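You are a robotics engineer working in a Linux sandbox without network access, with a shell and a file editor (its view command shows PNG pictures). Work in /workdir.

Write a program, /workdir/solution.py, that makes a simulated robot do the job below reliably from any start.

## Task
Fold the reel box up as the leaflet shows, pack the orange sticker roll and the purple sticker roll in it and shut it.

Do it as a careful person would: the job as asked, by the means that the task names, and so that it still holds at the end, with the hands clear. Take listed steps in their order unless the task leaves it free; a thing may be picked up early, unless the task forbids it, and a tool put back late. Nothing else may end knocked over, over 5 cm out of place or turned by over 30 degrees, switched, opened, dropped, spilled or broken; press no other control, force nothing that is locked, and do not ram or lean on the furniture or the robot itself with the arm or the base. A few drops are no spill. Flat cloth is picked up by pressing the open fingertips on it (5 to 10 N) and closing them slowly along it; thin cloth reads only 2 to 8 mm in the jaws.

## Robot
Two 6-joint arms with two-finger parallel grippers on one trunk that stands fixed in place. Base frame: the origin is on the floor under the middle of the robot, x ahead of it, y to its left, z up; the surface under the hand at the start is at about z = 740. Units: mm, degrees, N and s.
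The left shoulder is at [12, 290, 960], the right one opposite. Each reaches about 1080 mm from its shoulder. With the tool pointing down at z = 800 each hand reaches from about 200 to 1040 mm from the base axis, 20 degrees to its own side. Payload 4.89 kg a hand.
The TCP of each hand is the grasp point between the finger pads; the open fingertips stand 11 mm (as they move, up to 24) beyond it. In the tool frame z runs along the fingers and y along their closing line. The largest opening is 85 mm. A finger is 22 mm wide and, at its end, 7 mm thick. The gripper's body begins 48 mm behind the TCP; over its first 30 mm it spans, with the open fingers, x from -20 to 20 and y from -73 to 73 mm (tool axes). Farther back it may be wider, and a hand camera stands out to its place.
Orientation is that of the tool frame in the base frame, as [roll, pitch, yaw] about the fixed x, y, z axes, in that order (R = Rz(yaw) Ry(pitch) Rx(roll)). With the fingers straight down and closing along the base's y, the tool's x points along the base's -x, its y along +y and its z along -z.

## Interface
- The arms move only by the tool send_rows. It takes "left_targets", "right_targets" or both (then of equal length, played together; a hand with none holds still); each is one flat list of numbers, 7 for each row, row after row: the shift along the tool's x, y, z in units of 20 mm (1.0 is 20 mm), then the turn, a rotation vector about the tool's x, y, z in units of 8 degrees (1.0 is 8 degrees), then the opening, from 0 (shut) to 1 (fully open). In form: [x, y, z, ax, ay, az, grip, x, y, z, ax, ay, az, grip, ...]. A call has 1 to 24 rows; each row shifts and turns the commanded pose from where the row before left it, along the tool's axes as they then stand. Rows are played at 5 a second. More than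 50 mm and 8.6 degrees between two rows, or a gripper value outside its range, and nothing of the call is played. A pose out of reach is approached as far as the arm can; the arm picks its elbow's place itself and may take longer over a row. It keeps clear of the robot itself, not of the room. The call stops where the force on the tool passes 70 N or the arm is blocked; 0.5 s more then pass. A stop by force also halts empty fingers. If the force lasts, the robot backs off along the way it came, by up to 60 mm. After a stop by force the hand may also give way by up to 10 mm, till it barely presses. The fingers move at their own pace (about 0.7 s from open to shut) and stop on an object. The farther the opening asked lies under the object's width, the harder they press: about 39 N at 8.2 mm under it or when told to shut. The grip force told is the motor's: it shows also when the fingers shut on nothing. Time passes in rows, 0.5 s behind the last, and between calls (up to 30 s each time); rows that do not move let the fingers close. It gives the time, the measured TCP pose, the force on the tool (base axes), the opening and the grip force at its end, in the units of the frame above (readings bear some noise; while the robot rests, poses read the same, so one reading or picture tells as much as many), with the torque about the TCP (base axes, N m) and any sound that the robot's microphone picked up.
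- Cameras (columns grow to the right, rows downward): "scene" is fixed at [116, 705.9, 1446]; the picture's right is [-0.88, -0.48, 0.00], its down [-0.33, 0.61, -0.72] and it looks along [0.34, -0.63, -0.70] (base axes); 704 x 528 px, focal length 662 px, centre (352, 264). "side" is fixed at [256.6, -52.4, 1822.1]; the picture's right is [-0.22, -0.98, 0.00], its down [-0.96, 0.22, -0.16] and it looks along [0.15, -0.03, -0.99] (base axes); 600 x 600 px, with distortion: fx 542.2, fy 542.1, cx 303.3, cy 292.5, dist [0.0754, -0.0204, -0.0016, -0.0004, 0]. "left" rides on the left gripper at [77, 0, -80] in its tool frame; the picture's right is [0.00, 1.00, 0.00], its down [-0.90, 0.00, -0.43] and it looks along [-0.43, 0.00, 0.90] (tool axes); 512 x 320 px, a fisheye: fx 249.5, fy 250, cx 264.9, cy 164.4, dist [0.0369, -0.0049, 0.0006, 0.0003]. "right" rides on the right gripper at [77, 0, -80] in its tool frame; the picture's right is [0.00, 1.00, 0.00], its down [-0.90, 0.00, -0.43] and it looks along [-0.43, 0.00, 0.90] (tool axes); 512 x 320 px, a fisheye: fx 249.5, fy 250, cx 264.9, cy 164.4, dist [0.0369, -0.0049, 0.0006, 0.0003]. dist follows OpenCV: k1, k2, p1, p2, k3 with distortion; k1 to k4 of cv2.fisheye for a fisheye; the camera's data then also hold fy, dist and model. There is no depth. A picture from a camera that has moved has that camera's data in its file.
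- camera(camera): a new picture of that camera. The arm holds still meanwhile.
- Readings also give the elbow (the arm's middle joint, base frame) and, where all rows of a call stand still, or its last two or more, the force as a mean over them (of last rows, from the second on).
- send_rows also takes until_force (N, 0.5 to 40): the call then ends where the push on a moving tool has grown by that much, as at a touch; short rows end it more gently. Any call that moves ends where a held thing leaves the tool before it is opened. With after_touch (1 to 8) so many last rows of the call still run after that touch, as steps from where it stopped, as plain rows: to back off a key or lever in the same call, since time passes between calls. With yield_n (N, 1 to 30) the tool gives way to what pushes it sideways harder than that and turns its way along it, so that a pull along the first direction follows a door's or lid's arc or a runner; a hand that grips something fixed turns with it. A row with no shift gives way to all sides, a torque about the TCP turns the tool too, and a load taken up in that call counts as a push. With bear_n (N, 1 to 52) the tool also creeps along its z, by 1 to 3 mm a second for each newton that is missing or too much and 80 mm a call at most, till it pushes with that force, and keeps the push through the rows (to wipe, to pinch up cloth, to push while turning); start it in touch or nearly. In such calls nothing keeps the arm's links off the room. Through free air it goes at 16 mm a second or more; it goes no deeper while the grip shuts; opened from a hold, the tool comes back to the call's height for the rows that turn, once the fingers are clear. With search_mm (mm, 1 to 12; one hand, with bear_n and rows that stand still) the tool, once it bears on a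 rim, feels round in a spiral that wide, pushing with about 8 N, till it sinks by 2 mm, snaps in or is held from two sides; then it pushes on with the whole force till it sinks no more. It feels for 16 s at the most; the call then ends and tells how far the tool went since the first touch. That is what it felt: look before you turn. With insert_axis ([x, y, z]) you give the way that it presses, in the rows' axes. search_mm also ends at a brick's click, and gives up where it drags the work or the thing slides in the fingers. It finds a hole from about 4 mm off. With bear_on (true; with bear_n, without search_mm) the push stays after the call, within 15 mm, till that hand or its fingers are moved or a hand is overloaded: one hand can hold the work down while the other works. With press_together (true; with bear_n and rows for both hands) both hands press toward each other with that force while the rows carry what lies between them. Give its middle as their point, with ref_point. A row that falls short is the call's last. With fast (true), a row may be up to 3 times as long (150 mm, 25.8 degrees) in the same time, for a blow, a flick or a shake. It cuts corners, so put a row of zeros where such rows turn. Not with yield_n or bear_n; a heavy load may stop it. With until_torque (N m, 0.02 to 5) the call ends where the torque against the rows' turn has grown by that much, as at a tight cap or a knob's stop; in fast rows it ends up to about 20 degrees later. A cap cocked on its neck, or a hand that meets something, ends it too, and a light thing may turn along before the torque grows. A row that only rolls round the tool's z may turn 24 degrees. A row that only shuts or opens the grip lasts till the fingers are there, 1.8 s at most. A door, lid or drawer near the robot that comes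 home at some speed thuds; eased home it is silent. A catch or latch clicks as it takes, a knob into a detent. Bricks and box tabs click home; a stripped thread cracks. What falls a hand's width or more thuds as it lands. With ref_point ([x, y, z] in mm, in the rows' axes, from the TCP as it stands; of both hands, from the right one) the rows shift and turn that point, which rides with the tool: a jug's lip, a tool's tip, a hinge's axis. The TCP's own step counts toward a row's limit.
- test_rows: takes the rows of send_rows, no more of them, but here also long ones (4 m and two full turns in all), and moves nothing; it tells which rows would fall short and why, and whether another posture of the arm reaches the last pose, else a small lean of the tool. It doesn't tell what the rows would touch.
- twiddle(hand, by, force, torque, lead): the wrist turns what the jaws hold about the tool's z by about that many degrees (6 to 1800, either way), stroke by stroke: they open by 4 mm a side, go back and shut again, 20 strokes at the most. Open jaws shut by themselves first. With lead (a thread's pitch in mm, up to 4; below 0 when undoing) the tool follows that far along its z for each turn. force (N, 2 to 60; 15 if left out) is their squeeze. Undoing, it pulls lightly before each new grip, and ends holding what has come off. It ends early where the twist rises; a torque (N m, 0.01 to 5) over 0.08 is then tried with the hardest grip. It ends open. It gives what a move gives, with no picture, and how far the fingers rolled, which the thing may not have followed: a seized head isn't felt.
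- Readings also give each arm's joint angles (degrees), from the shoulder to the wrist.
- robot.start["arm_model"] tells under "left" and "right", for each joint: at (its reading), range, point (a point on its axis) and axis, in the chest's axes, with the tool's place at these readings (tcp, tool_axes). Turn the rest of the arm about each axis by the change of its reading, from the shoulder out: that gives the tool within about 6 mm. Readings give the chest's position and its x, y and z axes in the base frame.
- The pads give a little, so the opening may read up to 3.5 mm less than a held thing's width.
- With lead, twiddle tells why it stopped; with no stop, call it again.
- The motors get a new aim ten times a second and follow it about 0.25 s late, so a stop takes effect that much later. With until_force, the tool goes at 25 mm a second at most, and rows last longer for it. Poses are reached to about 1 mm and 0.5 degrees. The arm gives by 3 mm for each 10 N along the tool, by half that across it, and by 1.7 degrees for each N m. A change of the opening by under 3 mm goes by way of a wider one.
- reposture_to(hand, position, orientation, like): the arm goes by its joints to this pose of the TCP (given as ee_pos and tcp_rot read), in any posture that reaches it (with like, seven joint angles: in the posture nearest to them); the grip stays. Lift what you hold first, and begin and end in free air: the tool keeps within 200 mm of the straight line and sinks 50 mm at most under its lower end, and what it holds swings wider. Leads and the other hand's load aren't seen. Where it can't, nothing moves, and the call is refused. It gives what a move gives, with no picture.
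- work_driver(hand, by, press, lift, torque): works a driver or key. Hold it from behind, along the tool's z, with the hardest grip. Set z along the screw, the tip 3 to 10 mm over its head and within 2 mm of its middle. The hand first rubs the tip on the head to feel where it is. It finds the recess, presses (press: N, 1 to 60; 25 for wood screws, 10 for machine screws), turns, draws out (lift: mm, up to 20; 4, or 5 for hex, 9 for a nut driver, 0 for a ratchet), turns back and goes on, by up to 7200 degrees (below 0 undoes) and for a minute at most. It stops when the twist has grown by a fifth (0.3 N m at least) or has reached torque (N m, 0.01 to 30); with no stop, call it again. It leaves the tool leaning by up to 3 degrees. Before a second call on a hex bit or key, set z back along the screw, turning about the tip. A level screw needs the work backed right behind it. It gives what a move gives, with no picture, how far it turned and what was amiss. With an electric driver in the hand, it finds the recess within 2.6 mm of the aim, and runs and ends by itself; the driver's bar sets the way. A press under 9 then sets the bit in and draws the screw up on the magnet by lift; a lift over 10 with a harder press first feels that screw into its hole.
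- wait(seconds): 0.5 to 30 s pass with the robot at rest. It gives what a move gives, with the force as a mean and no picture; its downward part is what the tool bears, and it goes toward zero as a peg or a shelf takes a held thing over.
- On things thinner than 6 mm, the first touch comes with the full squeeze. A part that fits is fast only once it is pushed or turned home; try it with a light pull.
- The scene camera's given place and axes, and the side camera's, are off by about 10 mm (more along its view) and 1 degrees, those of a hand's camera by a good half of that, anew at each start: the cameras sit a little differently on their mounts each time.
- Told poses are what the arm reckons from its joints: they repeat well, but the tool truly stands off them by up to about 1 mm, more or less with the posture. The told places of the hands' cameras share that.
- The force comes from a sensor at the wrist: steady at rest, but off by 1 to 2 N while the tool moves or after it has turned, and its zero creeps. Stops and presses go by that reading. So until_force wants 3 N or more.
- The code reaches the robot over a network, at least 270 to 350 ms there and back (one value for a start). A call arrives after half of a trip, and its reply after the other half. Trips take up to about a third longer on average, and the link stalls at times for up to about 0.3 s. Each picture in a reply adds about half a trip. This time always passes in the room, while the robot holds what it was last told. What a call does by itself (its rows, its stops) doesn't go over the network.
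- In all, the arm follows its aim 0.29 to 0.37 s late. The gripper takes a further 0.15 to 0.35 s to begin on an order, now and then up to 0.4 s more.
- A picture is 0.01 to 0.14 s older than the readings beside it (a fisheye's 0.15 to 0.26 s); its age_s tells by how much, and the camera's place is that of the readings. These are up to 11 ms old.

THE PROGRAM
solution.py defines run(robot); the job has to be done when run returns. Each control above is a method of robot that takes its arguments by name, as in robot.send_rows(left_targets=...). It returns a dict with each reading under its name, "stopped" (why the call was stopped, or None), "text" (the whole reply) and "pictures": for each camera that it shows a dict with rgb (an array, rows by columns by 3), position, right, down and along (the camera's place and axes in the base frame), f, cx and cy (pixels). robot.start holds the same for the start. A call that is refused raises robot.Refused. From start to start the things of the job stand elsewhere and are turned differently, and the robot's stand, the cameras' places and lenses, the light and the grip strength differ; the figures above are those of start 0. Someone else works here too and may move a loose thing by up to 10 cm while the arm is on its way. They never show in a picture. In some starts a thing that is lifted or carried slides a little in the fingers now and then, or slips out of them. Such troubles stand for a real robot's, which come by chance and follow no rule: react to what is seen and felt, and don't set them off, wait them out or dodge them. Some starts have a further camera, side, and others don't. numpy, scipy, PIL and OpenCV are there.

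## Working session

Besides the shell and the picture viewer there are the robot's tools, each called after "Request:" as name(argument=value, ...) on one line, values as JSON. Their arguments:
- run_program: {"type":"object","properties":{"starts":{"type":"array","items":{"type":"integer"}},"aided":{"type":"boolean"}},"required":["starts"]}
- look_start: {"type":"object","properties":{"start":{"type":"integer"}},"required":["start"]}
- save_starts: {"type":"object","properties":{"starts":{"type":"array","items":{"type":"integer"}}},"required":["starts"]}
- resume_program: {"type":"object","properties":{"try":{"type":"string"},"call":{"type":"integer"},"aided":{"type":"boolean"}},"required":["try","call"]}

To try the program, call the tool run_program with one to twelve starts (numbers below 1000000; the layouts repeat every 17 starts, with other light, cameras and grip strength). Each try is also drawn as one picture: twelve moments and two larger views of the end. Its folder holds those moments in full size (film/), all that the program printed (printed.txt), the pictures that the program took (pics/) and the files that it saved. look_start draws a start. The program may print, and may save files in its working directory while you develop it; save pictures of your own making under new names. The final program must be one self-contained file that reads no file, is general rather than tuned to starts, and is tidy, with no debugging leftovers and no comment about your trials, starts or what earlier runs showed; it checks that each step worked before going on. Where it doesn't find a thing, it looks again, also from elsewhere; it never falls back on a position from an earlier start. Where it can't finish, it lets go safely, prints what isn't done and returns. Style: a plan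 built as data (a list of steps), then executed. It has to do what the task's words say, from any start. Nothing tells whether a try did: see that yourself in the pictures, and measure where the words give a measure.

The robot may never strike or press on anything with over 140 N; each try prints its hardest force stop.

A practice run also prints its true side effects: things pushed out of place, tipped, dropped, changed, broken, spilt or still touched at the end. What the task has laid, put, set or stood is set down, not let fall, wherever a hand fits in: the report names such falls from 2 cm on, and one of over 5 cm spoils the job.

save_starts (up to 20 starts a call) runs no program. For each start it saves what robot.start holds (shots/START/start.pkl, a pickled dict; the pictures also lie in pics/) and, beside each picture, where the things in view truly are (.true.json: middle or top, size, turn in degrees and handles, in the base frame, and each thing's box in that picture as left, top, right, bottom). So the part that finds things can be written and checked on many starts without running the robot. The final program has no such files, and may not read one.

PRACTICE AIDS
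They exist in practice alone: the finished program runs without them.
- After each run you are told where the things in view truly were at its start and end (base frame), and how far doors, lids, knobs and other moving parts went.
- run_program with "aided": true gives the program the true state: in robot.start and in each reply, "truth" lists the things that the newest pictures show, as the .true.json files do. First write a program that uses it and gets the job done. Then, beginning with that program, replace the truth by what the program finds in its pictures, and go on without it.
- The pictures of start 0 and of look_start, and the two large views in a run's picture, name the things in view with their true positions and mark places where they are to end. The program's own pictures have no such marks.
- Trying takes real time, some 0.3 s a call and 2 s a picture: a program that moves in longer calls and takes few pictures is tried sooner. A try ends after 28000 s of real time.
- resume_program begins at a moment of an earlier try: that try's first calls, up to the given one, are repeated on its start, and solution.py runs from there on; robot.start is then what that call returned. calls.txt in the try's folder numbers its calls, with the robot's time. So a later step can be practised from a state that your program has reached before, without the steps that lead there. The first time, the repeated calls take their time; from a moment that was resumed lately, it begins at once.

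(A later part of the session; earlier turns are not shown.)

View /tmp/a.png

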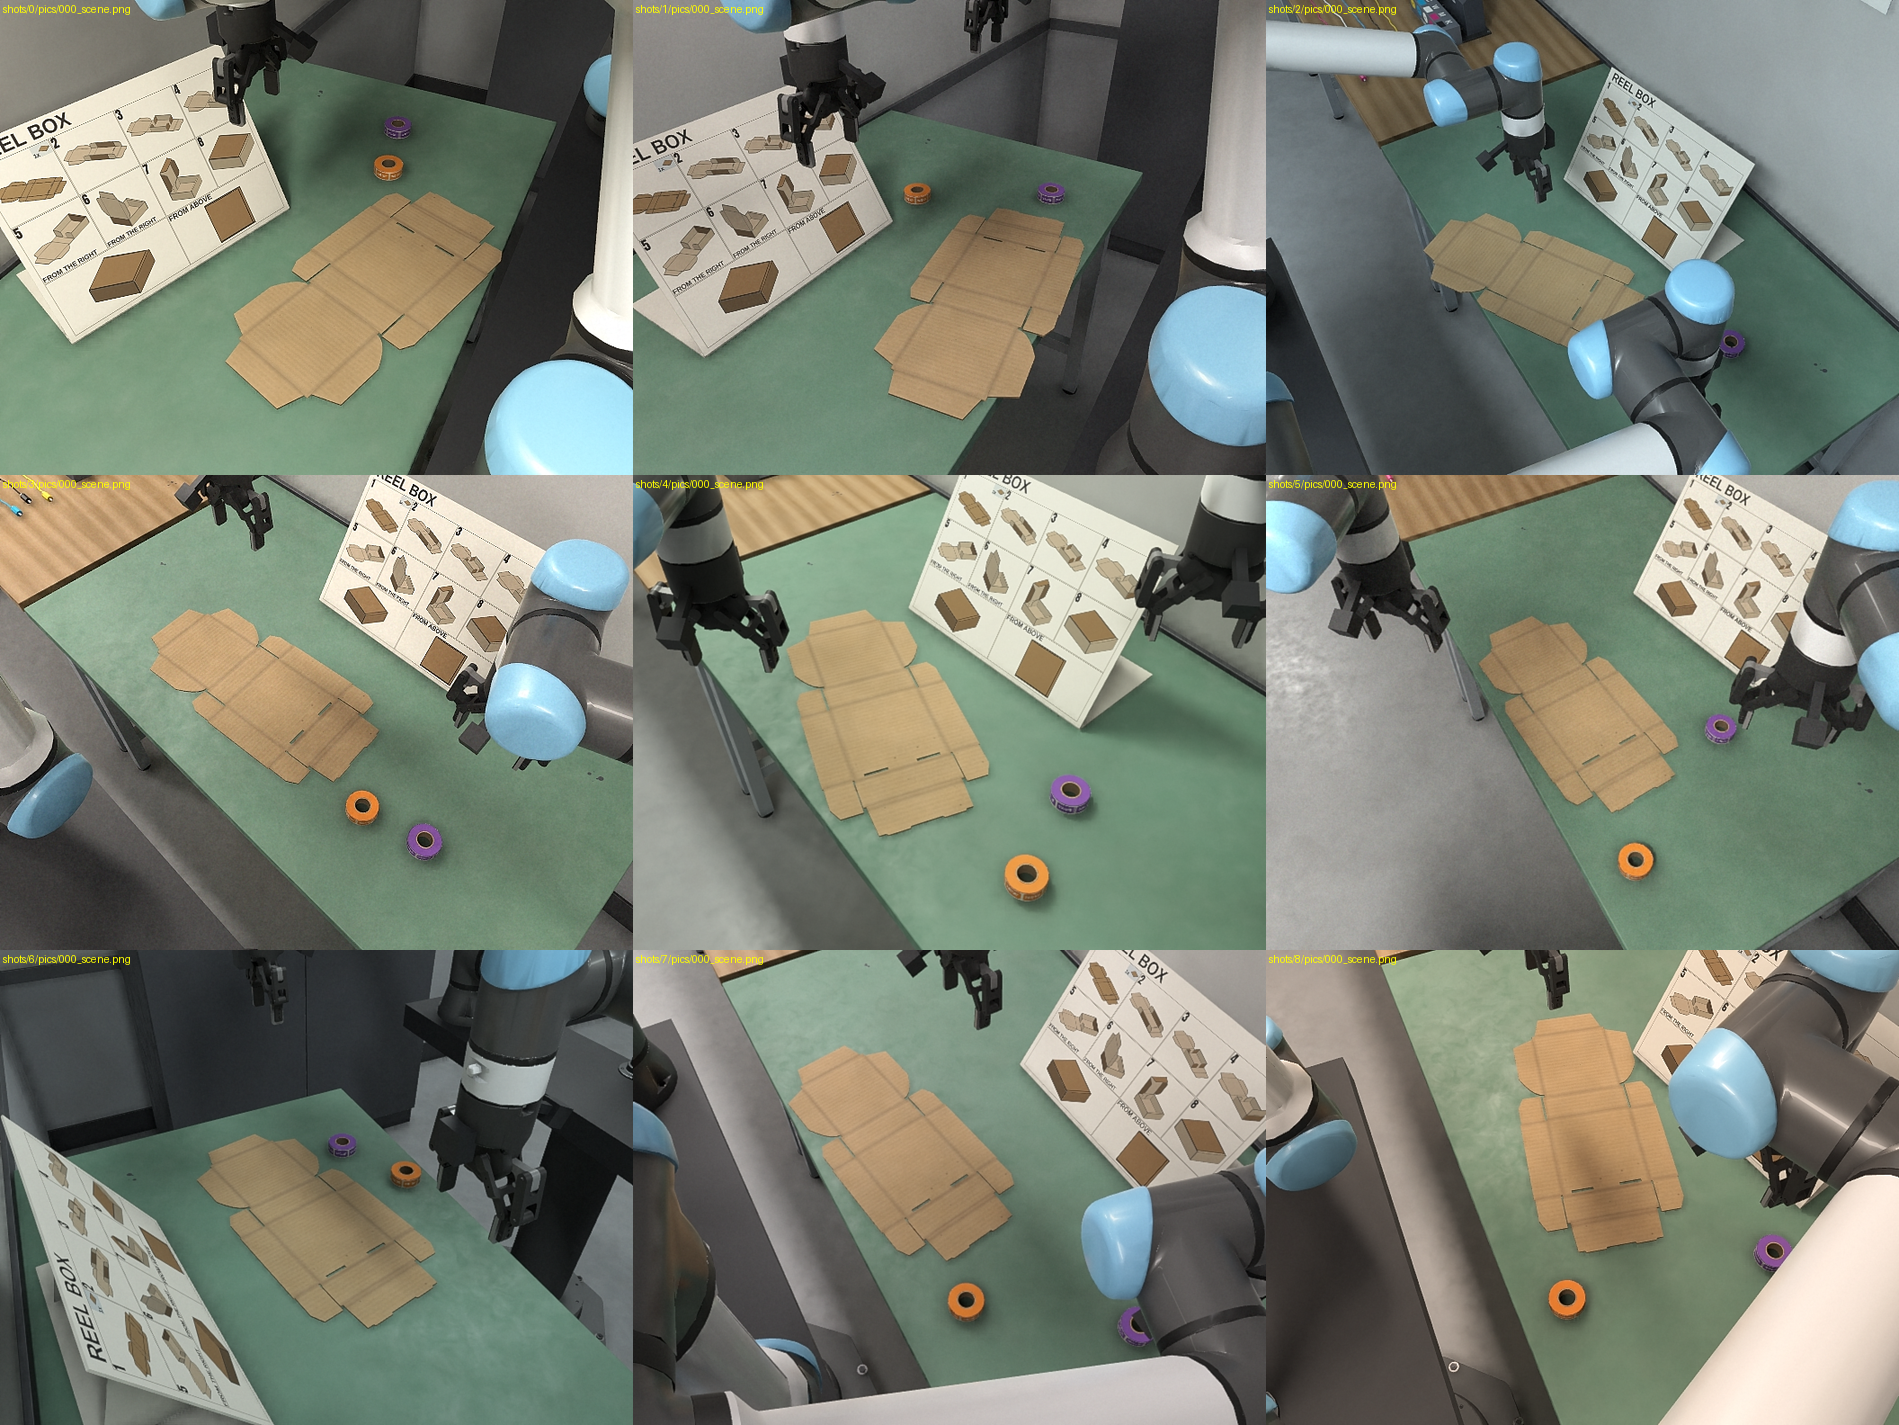

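View /tmp/b.png

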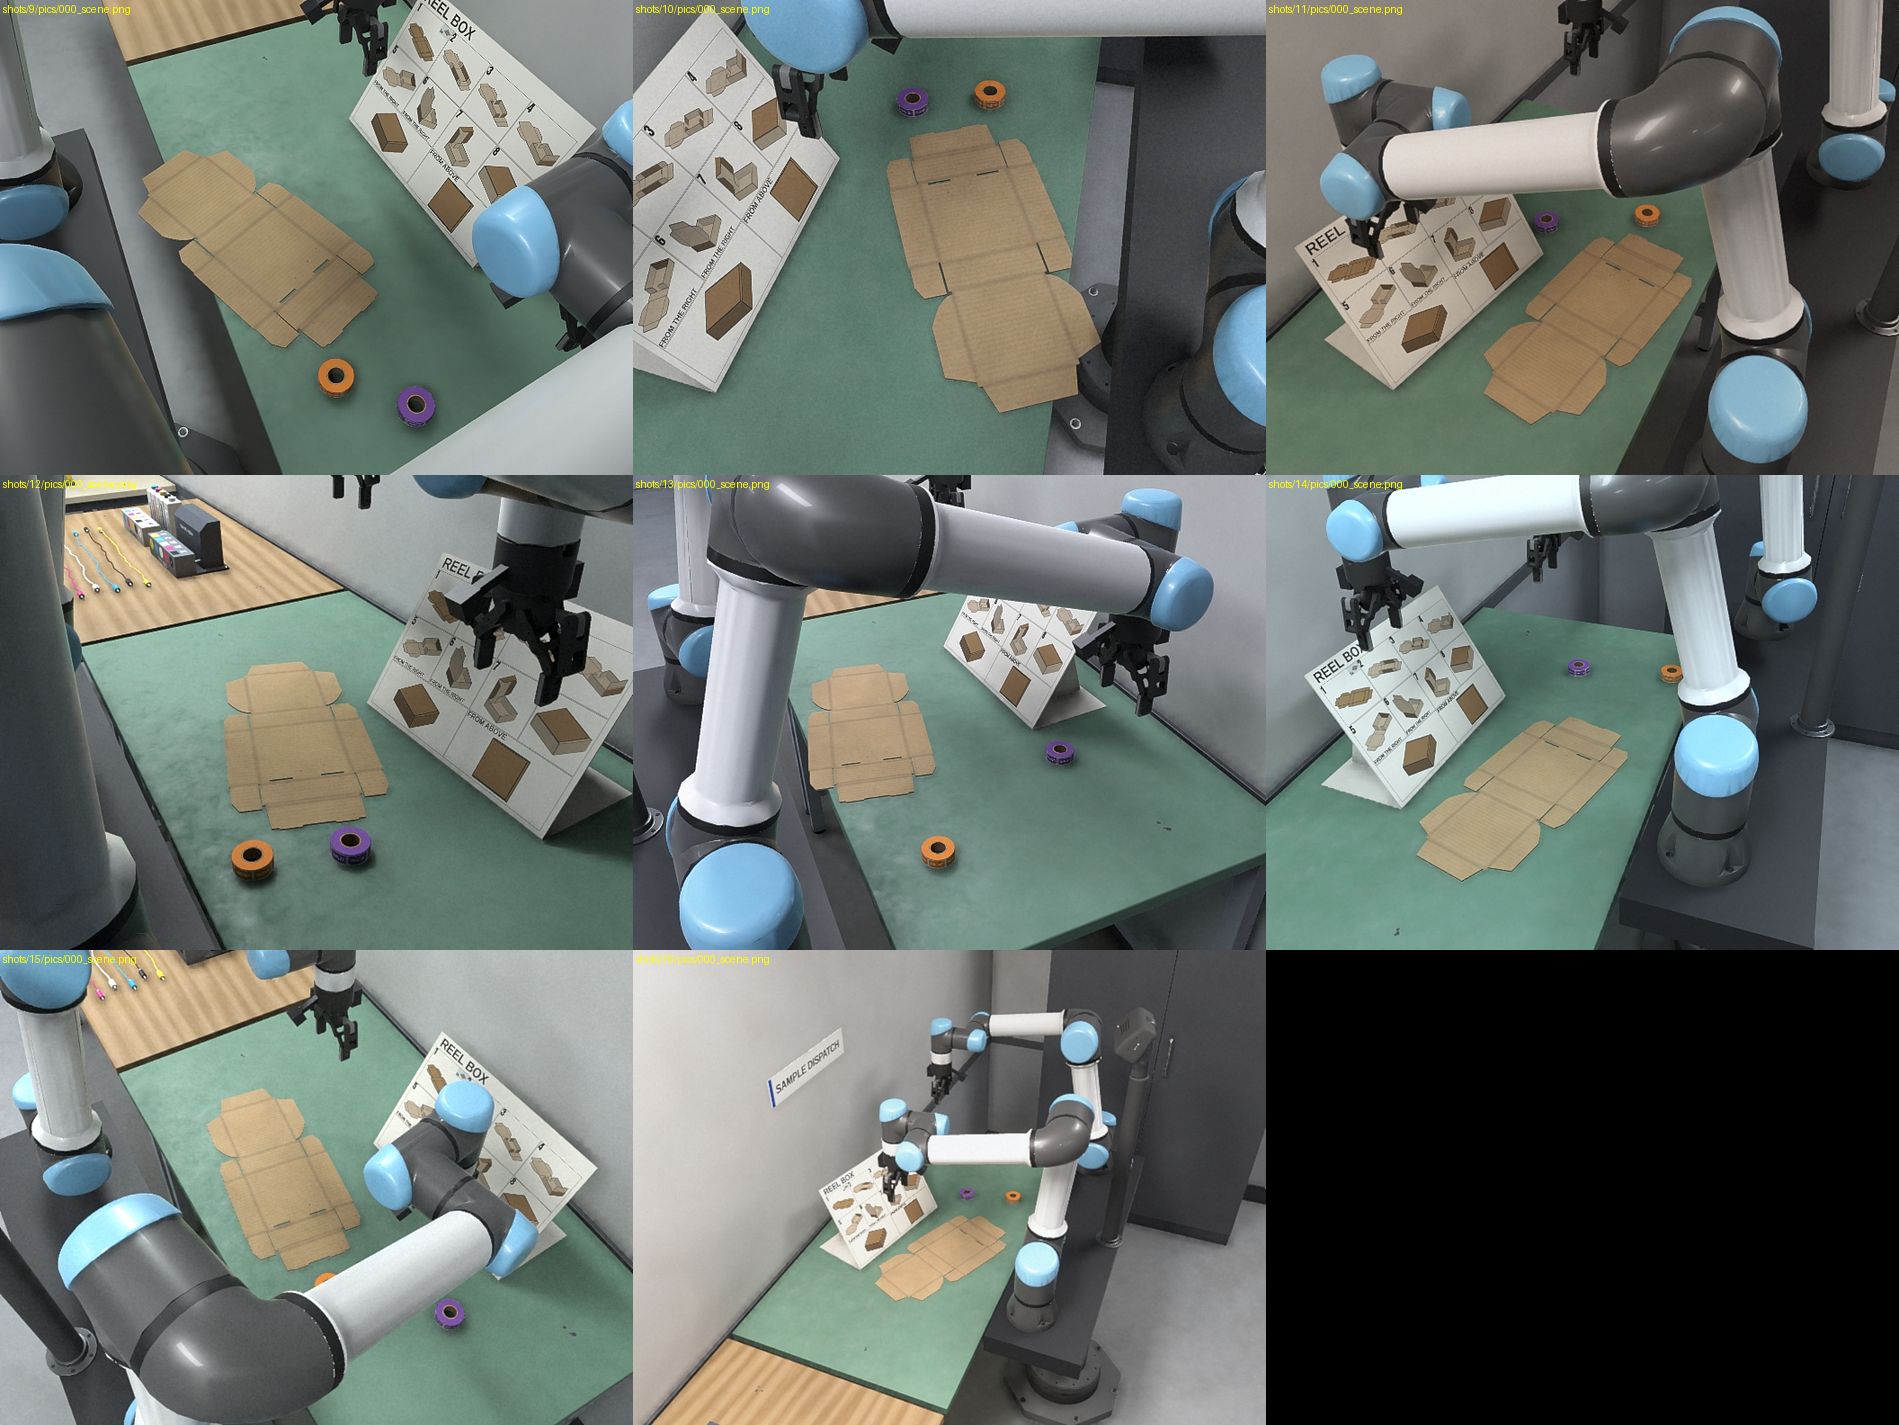

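```bash
cd /workdir; python3 - <<'E'
import json,pickle,glob
for i in range(17):
    T={}
    rolls=set()
    for f in glob.glob(f'shots/{i}/pics/*.true.json'):
        for t in json.load(open(f))['things']:
            if t['name']=='sticker roll': rolls.add((tuple(t['centre'])))
            else: T[t['name']]=t
    s=pickle.load(open(f'shots/{i}/start.pkl','rb'))
    L=T.get('leaflet',{})
    print(i,T['reel box']['centre'],T['reel box']['size'],T['reel box']['yaw'],'lid',T['reel box lid']['centre'],'leaf',L.get('centre'),L.get('yaw'),rolls,'\n     ', s['pictures']['scene']['position'],s['left_ee_pos'],s['right_ee_pos'],s['chest position'],[k for k in T if not k.startswith('reel')], len(T), list(s['pictures']))
    if i in (0,1,4):
        for k,t in T.items(): print('        ',t)
E
```

```text
0 [329.0, 63.0, 741.0] [148.0, 158.0, 3.0] -17.0 lid [386.0, 256.0, 741.0] leaf [707.0, 197.0, 873.0] -108.0 {(472.0, -287.0, 750.0), (436.0, -152.0, 750.0)} 
      [ 116.   705.9 1446. ] [551.9, 96.7, 996.8] [528.6, -372.6, 1079.4] [0.2, -0.0, 960.0] ['leaflet'] 14 ['scene', 'right', 'left', 'side']
         {'name': 'reel box', 'centre': [329.0, 63.0, 741.0], 'size': [148.0, 158.0, 3.0], 'yaw': -17.0, 'tilt': 0, 'foot_top_z': [740.0, 743.0], 'box': [159, -105, 326, 26]}
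         {'name': 'reel box inside', 'top': [329.0, 65.0, 743.0], 'size': [121.0, 121.0], 'yaw': -17.0}
         {'name': 'leaflet', 'centre': [707.0, 197.0, 873.0], 'size': [420.0, 193.0, 265.0], 'yaw': -108.0, 'tilt': 0, 'foot_top_z': [740.0, 1005.0], 'box': [139, 116, 464, 384]}
         {'name': 'reel box right back ear', 'centre': [452.0, 134.0, 741.0], 'handles': [[454.0, 155.0, 741.0]], 'moves': 'turns', 'axis': [0.96, -0.28, 0.0], 'pivot': [445.0, 108.0, 741.0], 'now': 0.0, 'shut_open': [90.0, 0.0], 'box': [267, 20, 318, 59]}
         {'name': 'reel box right side', 'centre': [423.0, 35.0, 741.0], 'moves': 'turns', 'axis': [-0.28, -0.96, 0.0], 'pivot': [400.0, 42.0, 741.0], 'now': -0.0, 'shut_open': [90.0, 0.0], 'box': [154, -15, 278, 58]}
         {'name': 'reel box right lid wing', 'centre': [471.0, 234.0, 741.0], 'handles': [[487.0, 241.0, 741.0]], 'moves': 'turns', 'axis': [-0.28, -0.96, 0.0], 'pivot': [453.0, 237.0, 741.0], 'now': 0.0, 'shut_open': [90.0, 0.0], 'box': [318, 29, 405, 90]}
         {'name': 'reel box back wall', 'centre': [358.0, 162.0, 741.0], 'moves': 'turns', 'axis': [0.96, -0.28, 0.0], 'pivot': [351.0, 139.0, 741.0], 'now': -0.0, 'shut_open': [90.0, 0.0], 'box': [276, -79, 367, 36]}
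         {'name': 'reel box right front ear', 'centre': [393.0, -65.0, 741.0], 'handles': [[382.0, -86.0, 741.0]], 'moves': 'turns', 'axis': [-0.96, 0.28, 0.0], 'pivot': [402.0, -37.0, 741.0], 'now': -0.0, 'shut_open': [90.0, 0.0], 'box': [120, -19, 170, 31]}
         {'name': 'reel box lid', 'centre': [386.0, 256.0, 741.0], 'moves': 'turns', 'axis': [0.96, -0.28, 0.0], 'pivot': [365.0, 185.0, 741.0], 'now': 0.0, 'shut_open': [90.0, 0.0], 'box': [306, -66, 456, 78]}
         {'name': 'reel box front wall', 'centre': [299.0, -36.0, 741.0], 'moves': 'turns', 'axis': [-0.96, 0.28, 0.0], 'pivot': [306.0, -12.0, 741.0], 'now': -0.0, 'shut_open': [90.0, 0.0], 'box': [133, -111, 202, -2]}
         {'name': 'reel box lid flap', 'centre': [413.0, 346.0, 741.0], 'handles': [[416.0, 358.0, 741.0]], 'moves': 'turns', 'axis': [0.96, -0.28, 0.0], 'pivot': [407.0, 327.0, 741.0], 'now': 0.0, 'shut_open': [90.0, 0.0], 'box': [392, -21, 466, 77]}
         {'name': 'reel box left back ear', 'centre': [264.0, 190.0, 741.0], 'handles': [[279.0, 207.0, 741.0]], 'moves': 'turns', 'axis': [0.96, -0.28, 0.0], 'pivot': [256.0, 164.0, 741.0], 'now': 0.0, 'shut_open': [90.0, 0.0], 'box': [308, -104, 363, -61]}
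         {'name': 'reel box wall top', 'centre': [292.0, -62.0, 741.0], 'moves': 'turns', 'axis': [-0.96, 0.28, 0.0], 'pivot': [293.0, -58.0, 741.0], 'now': -0.0, 'shut_open': [90.0, 0.0], 'box': [132, -104, 168, -14]}
         {'name': 'reel box left lid wing', 'centre': [303.0, 284.0, 741.0], 'handles': [[293.0, 299.0, 741.0]], 'moves': 'turns', 'axis': [0.28, 0.96, 0.0], 'pivot': [320.0, 276.0, 741.0], 'now': 0.0, 'shut_open': [90.0, 0.0], 'box': [347, -76, 440, -13]}
1 [403.0, 109.0, 741.0] [148.0, 158.0, 3.0] 8.0 lid [374.0, 308.0, 741.0] leaf [753.0, 296.0, 873.0] -93.0 {(421.0, -157.0, 750.0), (658.0, -12.0, 750.0)} 
      [  91.4  802.1 1337. ] [600.8, 279.5, 993.0] [629.4, -241.6, 1007.4] [0.0, 0.2, 960.1] ['leaflet'] 14 ['scene', 'right', 'left', 'side']
         {'name': 'reel box', 'centre': [403.0, 109.0, 741.0], 'size': [148.0, 158.0, 3.0], 'yaw': 8.0, 'tilt': 0, 'foot_top_z': [740.0, 743.0], 'box': [53, -89, 215, 57]}
         {'name': 'reel box inside', 'top': [402.0, 111.0, 743.0], 'size': [121.0, 121.0], 'yaw': 8.0}
         {'name': 'leaflet', 'centre': [753.0, 296.0, 873.0], 'size': [420.0, 193.0, 265.0], 'yaw': -93.0, 'tilt': 0, 'foot_top_z': [740.0, 1005.0], 'box': [54, 150, 471, 375]}
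         {'name': 'reel box right back ear', 'centre': [485.0, 224.0, 741.0], 'handles': [[478.0, 244.0, 741.0]], 'moves': 'turns', 'axis': [0.99, 0.14, 0.0], 'pivot': [490.0, 198.0, 741.0], 'now': 0.0, 'shut_open': [90.0, 0.0], 'box': [194, 9, 245, 49]}
         {'name': 'reel box right lid wing', 'centre': [461.0, 324.0, 741.0], 'handles': [[473.0, 336.0, 741.0]], 'moves': 'turns', 'axis': [0.14, -0.99, 0.0], 'pivot': [443.0, 318.0, 741.0], 'now': 0.0, 'shut_open': [90.0, 0.0], 'box': [241, -10, 353, 33]}
         {'name': 'reel box right side', 'centre': [500.0, 123.0, 741.0], 'moves': 'turns', 'axis': [0.14, -0.99, 0.0], 'pivot': [476.0, 119.0, 741.0], 'now': -0.0, 'shut_open': [90.0, 0.0], 'box': [93, 13, 207, 78]}
         {'name': 'reel box back wall', 'centre': [388.0, 211.0, 741.0], 'moves': 'turns', 'axis': [0.99, 0.14, 0.0], 'pivot': [392.0, 187.0, 741.0], 'now': -0.0, 'shut_open': [90.0, 0.0], 'box': [164, -95, 244, 18]}
         {'name': 'reel box lid', 'centre': [374.0, 308.0, 741.0], 'moves': 'turns', 'axis': [0.99, 0.14, 0.0], 'pivot': [385.0, 235.0, 741.0], 'now': 0.0, 'shut_open': [90.0, 0.0], 'box': [211, -102, 362, 10]}
         {'name': 'reel box lid flap', 'centre': [361.0, 401.0, 741.0], 'handles': [[359.0, 413.0, 741.0]], 'moves': 'turns', 'axis': [0.99, 0.14, 0.0], 'pivot': [364.0, 381.0, 741.0], 'now': 0.0, 'shut_open': [90.0, 0.0], 'box': [332, -96, 392, -2]}
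         {'name': 'reel box right front ear', 'centre': [515.0, 19.0, 741.0], 'handles': [[514.0, -4.0, 741.0]], 'moves': 'turns', 'axis': [-0.99, -0.14, 0.0], 'pivot': [511.0, 48.0, 741.0], 'now': -0.0, 'shut_open': [90.0, 0.0], 'box': [65, 44, 109, 85]}
         {'name': 'reel box inner wall', 'centre': [425.0, -47.0, 741.0], 'handles': [[427.0, -63.0, 741.0]], 'moves': 'turns', 'axis': [-0.99, -0.14, 0.0], 'pivot': [422.0, -24.0, 741.0], 'now': 0.0, 'shut_open': [90.0, 0.0], 'box': [13, -46, 99, 73]}
         {'name': 'reel box left lid wing', 'centre': [287.0, 299.0, 741.0], 'handles': [[272.0, 308.0, 741.0]], 'moves': 'turns', 'axis': [-0.14, 0.99, 0.0], 'pivot': [305.0, 298.0, 741.0], 'now': 0.0, 'shut_open': [90.0, 0.0], 'box': [228, -122, 335, -88]}
         {'name': 'reel box wall top', 'centre': [421.0, -20.0, 741.0], 'moves': 'turns', 'axis': [-0.99, -0.14, 0.0], 'pivot': [421.0, -17.0, 741.0], 'now': -0.0, 'shut_open': [90.0, 0.0], 'box': [30, -47, 102, 65]}
         {'name': 'reel box left back ear', 'centre': [291.0, 197.0, 741.0], 'handles': [[298.0, 218.0, 741.0]], 'moves': 'turns', 'axis': [0.99, 0.14, 0.0], 'pivot': [294.0, 170.0, 741.0], 'now': 0.0, 'shut_open': [90.0, 0.0], 'box': [172, -118, 230, -84]}
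2 [645.0, 143.0, 741.0] [148.0, 158.0, 3.0] 30.0 lid [544.0, 317.0, 741.0] leaf None None {(866.0, -169.0, 750.0), (795.0, -82.0, 750.0)} 
      [ 264.3 -600.1 1901.9] [646.7, 234.4, 977.6] [591.4, -304.6, 1013.6] [0.1, -0.0, 960.0] [] 14 ['scene', 'right', 'left', 'side']
3 [506.0, 256.0, 741.0] [148.0, 158.0, 3.0] 5.0 lid [490.0, 456.0, 741.0] leaf None None {(448.0, 1.0, 750.0), (474.0, -110.0, 750.0)} 
      [ 121.3 -197.7 1574.7] [572.8, 413.1, 1012.8] [550.0, -108.8, 980.2] [-0.0, -0.1, 959.9] [] 14 ['scene', 'right', 'left', 'side']
4 [730.0, 169.0, 741.0] [148.0, 158.0, 3.0] -62.0 lid [907.0, 265.0, 741.0] leaf None None {(636.0, -109.0, 750.0), (498.0, -54.0, 750.0)} 
      [  81.5    3.6 1464.4] [611.9, 317.9, 973.6] [658.6, -207.9, 1029.7] [0.0, 0.1, 960.0] [] 14 ['scene', 'right', 'left', 'side']
         {'name': 'reel box', 'centre': [730.0, 169.0, 741.0], 'size': [148.0, 158.0, 3.0], 'yaw': -62.0, 'tilt': 0, 'foot_top_z': [740.0, 743.0], 'box': [112, 122, 237, 236]}
         {'name': 'reel box inside', 'top': [731.0, 170.0, 743.0], 'size': [121.0, 121.0], 'yaw': -62.0}
         {'name': 'reel box left side', 'centre': [683.0, 256.0, 741.0], 'moves': 'turns', 'axis': [0.88, 0.48, 0.0], 'pivot': [695.0, 234.0, 741.0], 'now': -0.0, 'shut_open': [90.0, 0.0], 'box': [178, 107, 261, 208]}
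         {'name': 'reel box left front ear', 'centre': [591.0, 205.0, 741.0], 'handles': [[575.0, 186.0, 741.0]], 'moves': 'turns', 'axis': [-0.48, 0.88, 0.0], 'pivot': [616.0, 220.0, 741.0], 'now': -0.0, 'shut_open': [90.0, 0.0], 'box': [154, 74, 207, 127]}
         {'name': 'reel box left back ear', 'centre': [773.0, 304.0, 741.0], 'handles': [[796.0, 306.0, 741.0]], 'moves': 'turns', 'axis': [0.48, -0.88, 0.0], 'pivot': [749.0, 292.0, 741.0], 'now': 0.0, 'shut_open': [90.0, 0.0], 'box': [236, 197, 271, 231]}
         {'name': 'reel box front wall', 'centre': [639.0, 120.0, 741.0], 'moves': 'turns', 'axis': [-0.48, 0.88, 0.0], 'pivot': [660.0, 132.0, 741.0], 'now': -0.0, 'shut_open': [90.0, 0.0], 'box': [93, 93, 178, 169]}
         {'name': 'reel box wall top', 'centre': [615.0, 107.0, 741.0], 'moves': 'turns', 'axis': [-0.48, 0.88, 0.0], 'pivot': [618.0, 109.0, 741.0], 'now': -0.0, 'shut_open': [90.0, 0.0], 'box': [93, 92, 156, 145]}
         {'name': 'reel box inner wall', 'centre': [591.0, 94.0, 741.0], 'handles': [[578.0, 87.0, 741.0]], 'moves': 'turns', 'axis': [-0.48, 0.88, 0.0], 'pivot': [612.0, 105.0, 741.0], 'now': 0.0, 'shut_open': [90.0, 0.0], 'box': [77, 63, 157, 143]}
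         {'name': 'reel box back wall', 'centre': [821.0, 218.0, 741.0], 'moves': 'turns', 'axis': [0.48, -0.88, 0.0], 'pivot': [799.0, 207.0, 741.0], 'now': -0.0, 'shut_open': [90.0, 0.0], 'box': [173, 208, 252, 259]}
         {'name': 'reel box left lid wing', 'centre': [868.0, 344.0, 741.0], 'handles': [[871.0, 361.0, 741.0]], 'moves': 'turns', 'axis': [0.88, 0.48, 0.0], 'pivot': [874.0, 326.0, 741.0], 'now': 0.0, 'shut_open': [90.0, 0.0], 'box': [251, 231, 302, 278]}
         {'name': 'reel box right side', 'centre': [777.0, 83.0, 741.0], 'moves': 'turns', 'axis': [-0.88, -0.48, 0.0], 'pivot': [765.0, 104.0, 741.0], 'now': -0.0, 'shut_open': [90.0, 0.0], 'box': [96, 171, 148, 230]}
         {'name': 'reel box right front ear', 'centre': [684.0, 33.0, 741.0], 'handles': [[662.0, 26.0, 741.0]], 'moves': 'turns', 'axis': [-0.48, 0.88, 0.0], 'pivot': [710.0, 46.0, 741.0], 'now': -0.0, 'shut_open': [90.0, 0.0], 'box': [80, 141, 111, 182]}
         {'name': 'reel box lid', 'centre': [907.0, 265.0, 741.0], 'moves': 'turns', 'axis': [0.48, -0.88, 0.0], 'pivot': [842.0, 230.0, 741.0], 'now': 0.0, 'shut_open': [90.0, 0.0], 'box': [185, 229, 288, 298]}
         {'name': 'reel box right back ear', 'centre': [867.0, 132.0, 741.0], 'handles': [[883.0, 146.0, 741.0]], 'moves': 'turns', 'axis': [0.48, -0.88, 0.0], 'pivot': [843.0, 119.0, 741.0], 'now': 0.0, 'shut_open': [90.0, 0.0], 'box': [168, 246, 185, 262]}
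5 [696.0, 158.0, 741.0] [148.0, 158.0, 3.0] -41.0 lid [828.0, 310.0, 741.0] leaf None None {(745.0, -85.0, 750.0), (451.0, 8.0, 750.0)} 
      [ 120.4  -30.3 1575.7] [554.4, 378.1, 1055.2] [544.4, -135.6, 1053.2] [0.0, -0.0, 960.2] [] 13 ['scene', 'right', 'left', 'side']
6 [727.0, 91.0, 741.0] [148.0, 158.0, 3.0] -169.0 lid [764.0, -106.0, 741.0] leaf None None {(533.0, 25.0, 750.0), (595.0, -106.0, 750.0)} 
      [1026.8  646.1 1371.3] [674.0, 329.7, 976.8] [669.4, -278.8, 976.2] [-0.1, -0.0, 959.9] [] 14 ['scene', 'right', 'left', 'side']
7 [437.0, 64.0, 741.0] [148.0, 158.0, 3.0] 9.0 lid [407.0, 262.0, 741.0] leaf [830.0, -30.0, 873.0] -86.0 {(595.0, -358.0, 750.0), (389.0, -202.0, 750.0)} 
      [ 221.9 -490.  1636.1] [551.5, 100.0, 1031.7] [539.3, -411.4, 994.5] [0.0, -0.2, 959.9] ['leaflet'] 14 ['scene', 'right', 'left', 'side']
8 [511.0, 233.0, 741.0] [148.0, 158.0, 3.0] -12.0 lid [553.0, 430.0, 741.0] leaf None None {(359.0, 5.0, 750.0), (681.0, -52.0, 750.0)} 
      [ 256.2 -268.4 1629.2] [490.9, 401.7, 976.7] [559.5, -35.0, 1066.5] [0.1, 0.1, 960.0] [] 14 ['scene', 'right', 'left', 'side']
9 [406.0, 164.0, 741.0] [148.0, 158.0, 3.0] 23.0 lid [327.0, 349.0, 741.0] leaf [787.0, 222.0, 873.0] -85.0 {(499.0, -171.0, 750.0), (410.0, -84.0, 750.0)} 
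      [ 241.1 -375.6 1596.2] [630.8, 329.5, 988.5] [622.1, -188.1, 992.7] [-0.0, 0.2, 960.0] ['leaflet'] 14 ['scene', 'right', 'left', 'side']
10 [392.0, 135.0, 741.0] [148.0, 158.0, 3.0] 26.0 lid [303.0, 315.0, 741.0] leaf [744.0, 280.0, 873.0] -94.0 {(417.0, -123.0, 750.0), (547.0, -74.0, 750.0)} 
      [ 302.7  720.4 1526.5] [546.0, 251.6, 1053.9] [540.9, -147.2, 1079.6] [0.1, 0.0, 959.9] ['leaflet'] 14 ['scene', 'right', 'left', 'side']
11 [397.0, 118.0, 741.0] [148.0, 158.0, 3.0] -9.0 lid [430.0, 316.0, 741.0] leaf [705.0, 260.0, 873.0] -100.0 {(613.0, -18.0, 750.0), (419.0, -134.0, 750.0)} 
      [  45.4  926.1 1713.2] [667.4, 366.0, 1008.3] [626.7, -244.7, 1030.6] [-0.0, 0.0, 960.2] ['leaflet'] 13 ['scene', 'right', 'left', 'side']
12 [433.0, 136.0, 741.0] [148.0, 158.0, 3.0] -18.0 lid [496.0, 327.0, 741.0] leaf [713.0, 0.0, 873.0] -88.0 {(263.0, -63.0, 750.0), (387.0, -102.0, 750.0)} 
      [  73.2 -593.2 1336.3] [666.0, 370.4, 1076.7] [522.6, -205.0, 1021.0] [-0.2, 0.1, 960.0] ['leaflet'] 14 ['scene', 'right', 'left', 'side']
13 [349.0, 150.0, 741.0] [148.0, 158.0, 3.0] -12.0 lid [392.0, 346.0, 741.0] leaf [756.0, 256.0, 873.0] -87.0 {(357.0, -207.0, 750.0), (677.0, -59.0, 750.0)} 
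      [  88.8 -926.  1518.9] [642.3, 409.5, 1065.2] [656.6, -244.5, 996.4] [-0.0, -0.1, 960.0] ['leaflet'] 8 ['scene', 'right', 'left', 'side']
14 [408.0, 242.0, 741.0] [148.0, 158.0, 3.0] -14.0 lid [458.0, 437.0, 741.0] leaf [711.0, 226.0, 873.0] -93.0 {(250.0, -195.0, 750.0), (480.0, -150.0, 750.0)} 
      [ -17.8 1188.5 1594.1] [668.6, 340.6, 1060.5] [547.1, -122.5, 1011.7] [0.2, 0.1, 960.1] ['leaflet'] 13 ['scene', 'right', 'left', 'side']
15 [427.0, 147.0, 741.0] [148.0, 158.0, 3.0] -8.0 lid [454.0, 346.0, 741.0] leaf [770.0, -36.0, 873.0] -87.0 {(555.0, -262.0, 750.0), (384.0, -98.0, 750.0)} 
      [  72.5 -579.2 1907.6] [602.3, 263.9, 1003.4] [530.0, -183.9, 993.6] [0.1, 0.1, 959.9] ['leaflet'] 14 ['scene', 'right', 'left', 'side']
16 [402.0, 170.0, 741.0] [148.0, 158.0, 3.0] -25.0 lid [485.0, 353.0, 741.0] leaf [696.0, 169.0, 873.0] -105.0 {(304.0, -164.0, 750.0), (474.0, -121.0, 750.0)} 
      [-225.6 1738.3 2241.2] [523.1, 343.0, 1071.7] [628.4, -247.1, 1073.1] [-0.1, -0.1, 960.0] ['leaflet'] 12 ['scene', 'right', 'left', 'side']
```

```bash
cd /workdir; python3 - <<'E'
from PIL import Image
im=Image.open('shots/4/pics/000_scene.png').crop((290,0,620,300)).resize((1320,1200),Image.LANCZOS); im.save('/tmp/a.png')
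im=Image.open('shots/0/pics/000_scene.png').crop((0,50,330,390)).resize((1320,1360),Image.LANCZOS); im.save('/tmp/b.png')
E
```

```text
(no output)
```

View /tmp/b.png

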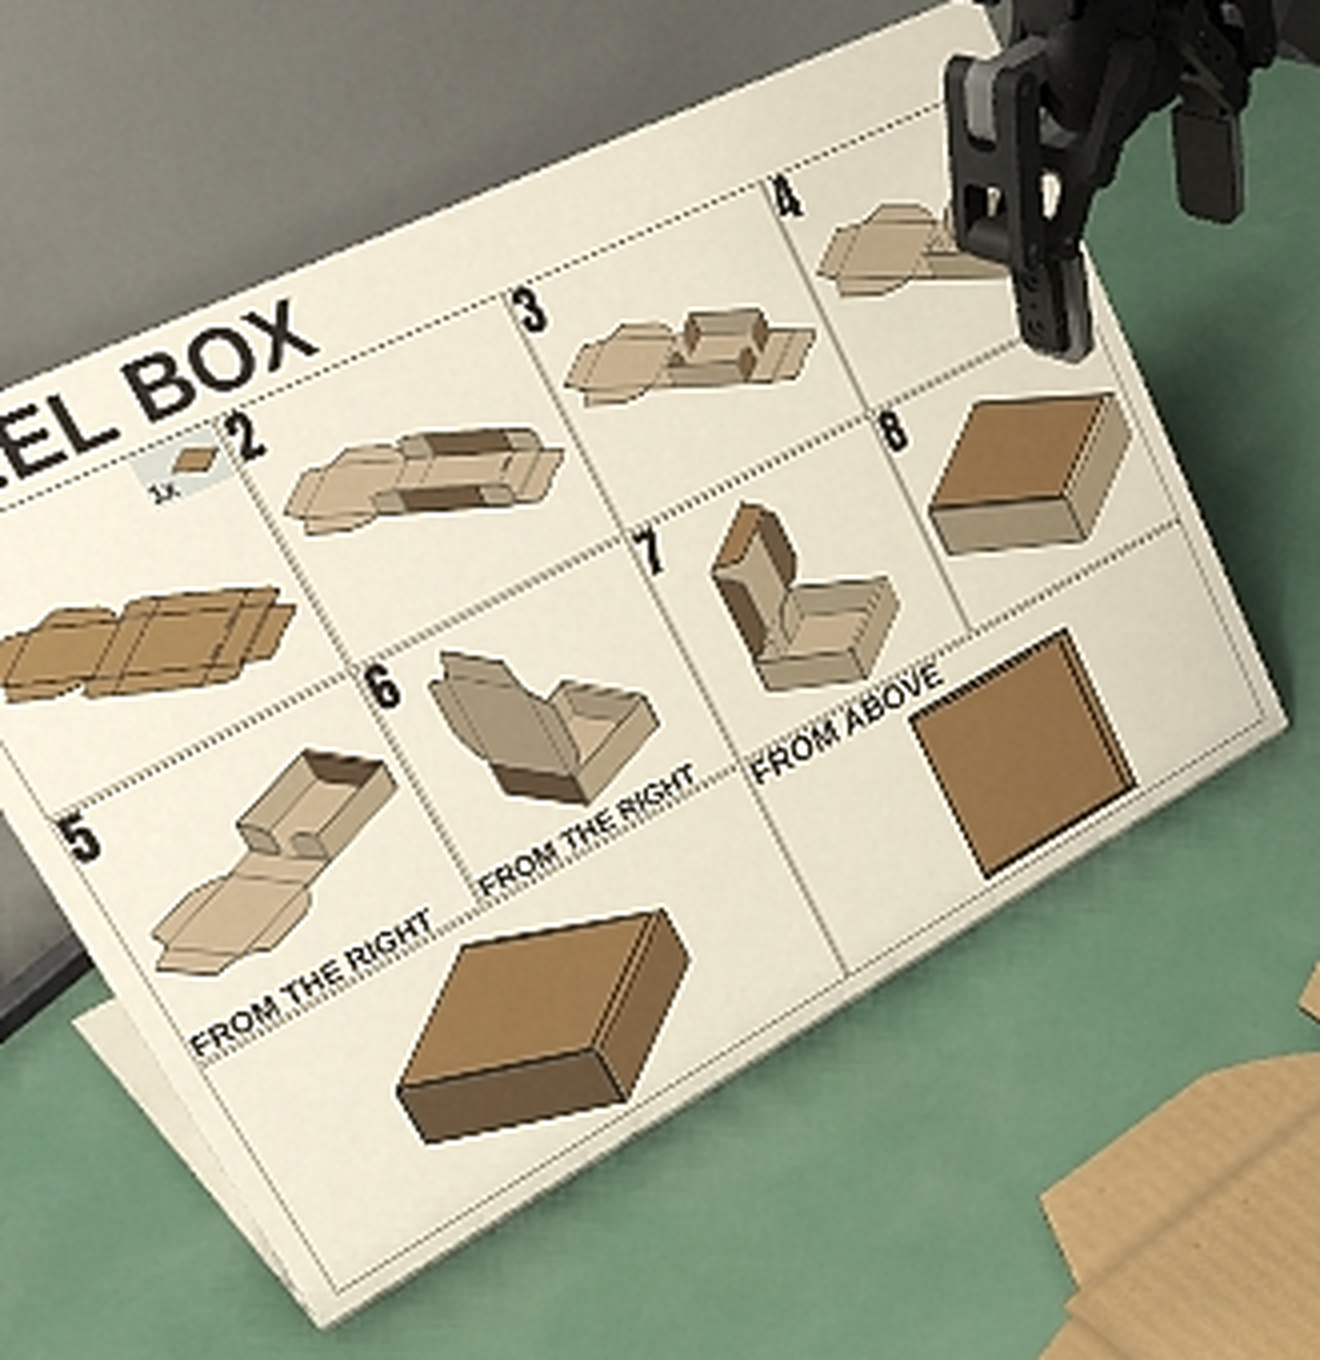

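```bash
cd /workdir; which gcc g++ cc clang; python3 -c "
import numpy,scipy,cv2,PIL;print(numpy.__version__,scipy.__version__,cv2.__version__,PIL.__version__)
import importlib
for m in ['matplotlib','numba','torch','sklearn','skimage']:
    print(m, importlib.util.find_spec(m) is not None)
"
mkdir -p dev; cat > dev/base.py <<'E'
import numpy as np, json, pickle
from scipy.spatial.transform import Rotation as Rot
np.set_printoptions(precision=1, suppress=True, linewidth=160)
def unit(v):
    v=np.asarray(v,float); return v/np.linalg.norm(v)
def rot(axis,deg): return Rot.from_rotvec(unit(axis)*np.radians(deg)).as_matrix()
def frame(z,x):
    z=unit(z); x=np.asarray(x,float); x=unit(x-z*(x@z)); return np.column_stack([x,np.cross(z,x),z])
class Rig:
    def __init__(s,robot):
        s.r=robot; s.last=robot.start; s.cmd={}; s.grip={}; s.T={}; s.n=0
        for h in ('left','right'):
            s.sync(h); s.grip[h]=min(1,max(0,round(s.last[h+'_grip_width']/85,2)))
        s.note(robot.start)
    def pose(s,h):
        return np.array(s.last[h+'_ee_pos'],float), Rot.from_euler('xyz',s.last[h+'_tcp_rot'],degrees=True).as_matrix()
    def sync(s,h): s.cmd[h]=s.pose(h)
    def note(s,r):
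        for k,v in r.items():
            if k not in ('pictures',): s.last={**s.last,k:v}
        t=r.get('truth')
        if t:
            if isinstance(t,dict): t=t.get('things',t)
            for a in t:
                s.T[a['name'].replace('reel box ','')]=a
        return r
    def cam(s,c): return s.note(s.r.camera(camera=c))['pictures'][c]
    def rows(s,h,pts):
        p,R=s.cmd[h]; out=[]
        for q,Q,g in pts:
            out+=list(R.T@(q-p)/20)+list(Rot.from_matrix(R.T@Q).as_rotvec(degrees=True)/8)+[g]
            p,R=q,Q
        return [float(a) for a in out]
    def expand(s,paths,step,turn):
        hs=list(paths); n=max(len(paths[h]) for h in hs); out={h:[] for h in hs}
        cur={h:(*s.cmd[h],s.grip[h]) for h in hs}
        for i in range(n):
            nxt={}; m=1
            for h in hs:
                w=paths[h][min(i,len(paths[h])-1)]
                p=cur[h][0] if w[0] is None else np.array(w[0],float); R=cur[h][1] if len(w)<2 or w[1] is None else w[1]
                g=cur[h][2] if len(w)<3 or w[2] is None else w[2]
                nxt[h]=(p,R,g)
                m=max(m,int(np.ceil(np.linalg.norm(p-cur[h][0])/step-1e-6)),int(np.ceil(np.degrees(Rot.from_matrix(cur[h][1].T@R).magnitude())/turn-1e-6)))
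            for h in hs:
                rv=Rot.from_matrix(cur[h][1].T@nxt[h][1]).as_rotvec()
                for k in range(1,m+1):
                    out[h].append((cur[h][0]+(nxt[h][0]-cur[h][0])*k/m,cur[h][1]@Rot.from_rotvec(rv*k/m).as_matrix(),nxt[h][2]))
            cur=nxt
        return out
    def go(s,left=None,right=None,step=40,turn=8,**kw):
        paths={h:p for h,p in (('left',left),('right',right)) if p is not None}
        pts=s.expand(paths,step,turn); n=len(next(iter(pts.values())))
        for i in range(0,n,24):
            r=s.note(s.r.send_rows(**{h+'_targets':s.rows(h,p[i:i+24]) for h,p in pts.items()},**kw))
            for h,p in pts.items():
                e=p[i:i+24][-1]; s.cmd[h]=e[:2]; s.grip[h]=e[2]
                if r['stopped'] or 'bear_n' in kw: s.sync(h)
            if r['stopped']:
                print('  STOP',r['stopped']); break
        return r
    def show(s,tag=''):
        l=s.last
        print(tag,'t',l['t'],*[f"| {h[0]} {np.array(l[h+'_ee_pos'])} err {s.pose(h)[0]-s.cmd[h][0]} F {np.array(l[h+'_force'])} w {l[h+'_grip_width']}" for h in ('left','right')])
E
cat > dev/e1.py <<'E'
def run(robot):
    g=Rig(robot)
    print(robot.start['truth'] if 'truth' in robot.start else None)
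    b=g.T['reel box']; c=np.array(b['centre']); Rb=rot([0,0,1],b['yaw'])
    B=lambda x,y,z: np.array([c[0],c[1],740])+Rb@np.array([x,y,z])
    def lookpose(cam,along,down):
        Rc=frame(along,np.cross(down,along))
        Rt=np.array([[0,1,0],[-.9031,0,-.4294],[-.4294,0,.9031]]).T
        R=Rc@Rt.T
        return cam-R@np.array([77,0,-80.]),R
    for y,z in ((80,380),(220,220),(0,220),(-100,170)):
        p,R=lookpose(B(0,y,z),[0,0,-1],Rb[:,0])
        r=g.go(left=[(p,R)]); g.show()
        print(r['text']); print(r.keys(), r['pictures'].keys())
        r=robot.camera(camera='left'); print(r.keys()); print(r['text'])
    p,R=lookpose(np.array([480,-30,1060]),[1,0,-.7],[0,0,1])
    print(robot.test_rows(left_targets=g.rows('left',[(p,R,1)])))
    p,R=lookpose(np.array([560,-30,1100]),[1,0,-1],[0,0,1])
    g.go(left=[(p,R)]); g.show(); g.cam('left')
E
cat dev/base.py dev/e1.py > solution.py
```

```text
2.3.5 1.16.1 4.12.0 12.3.0
matplotlib False
numba False
torch False
sklearn False
skimage Falsewhich: no gcc in (/usr/local/sbin:/usr/local/bin:/usr/sbin:/usr/bin:/sbin:/bin)
which: no g++ in (/usr/local/sbin:/usr/local/bin:/usr/sbin:/usr/bin:/sbin:/bin)
which: no cc in (/usr/local/sbin:/usr/local/bin:/usr/sbin:/usr/bin:/sbin:/bin)
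which: no clang in (/usr/local/sbin:/usr/local/bin:/usr/sbin:/usr/bin:/sbin:/bin)
```

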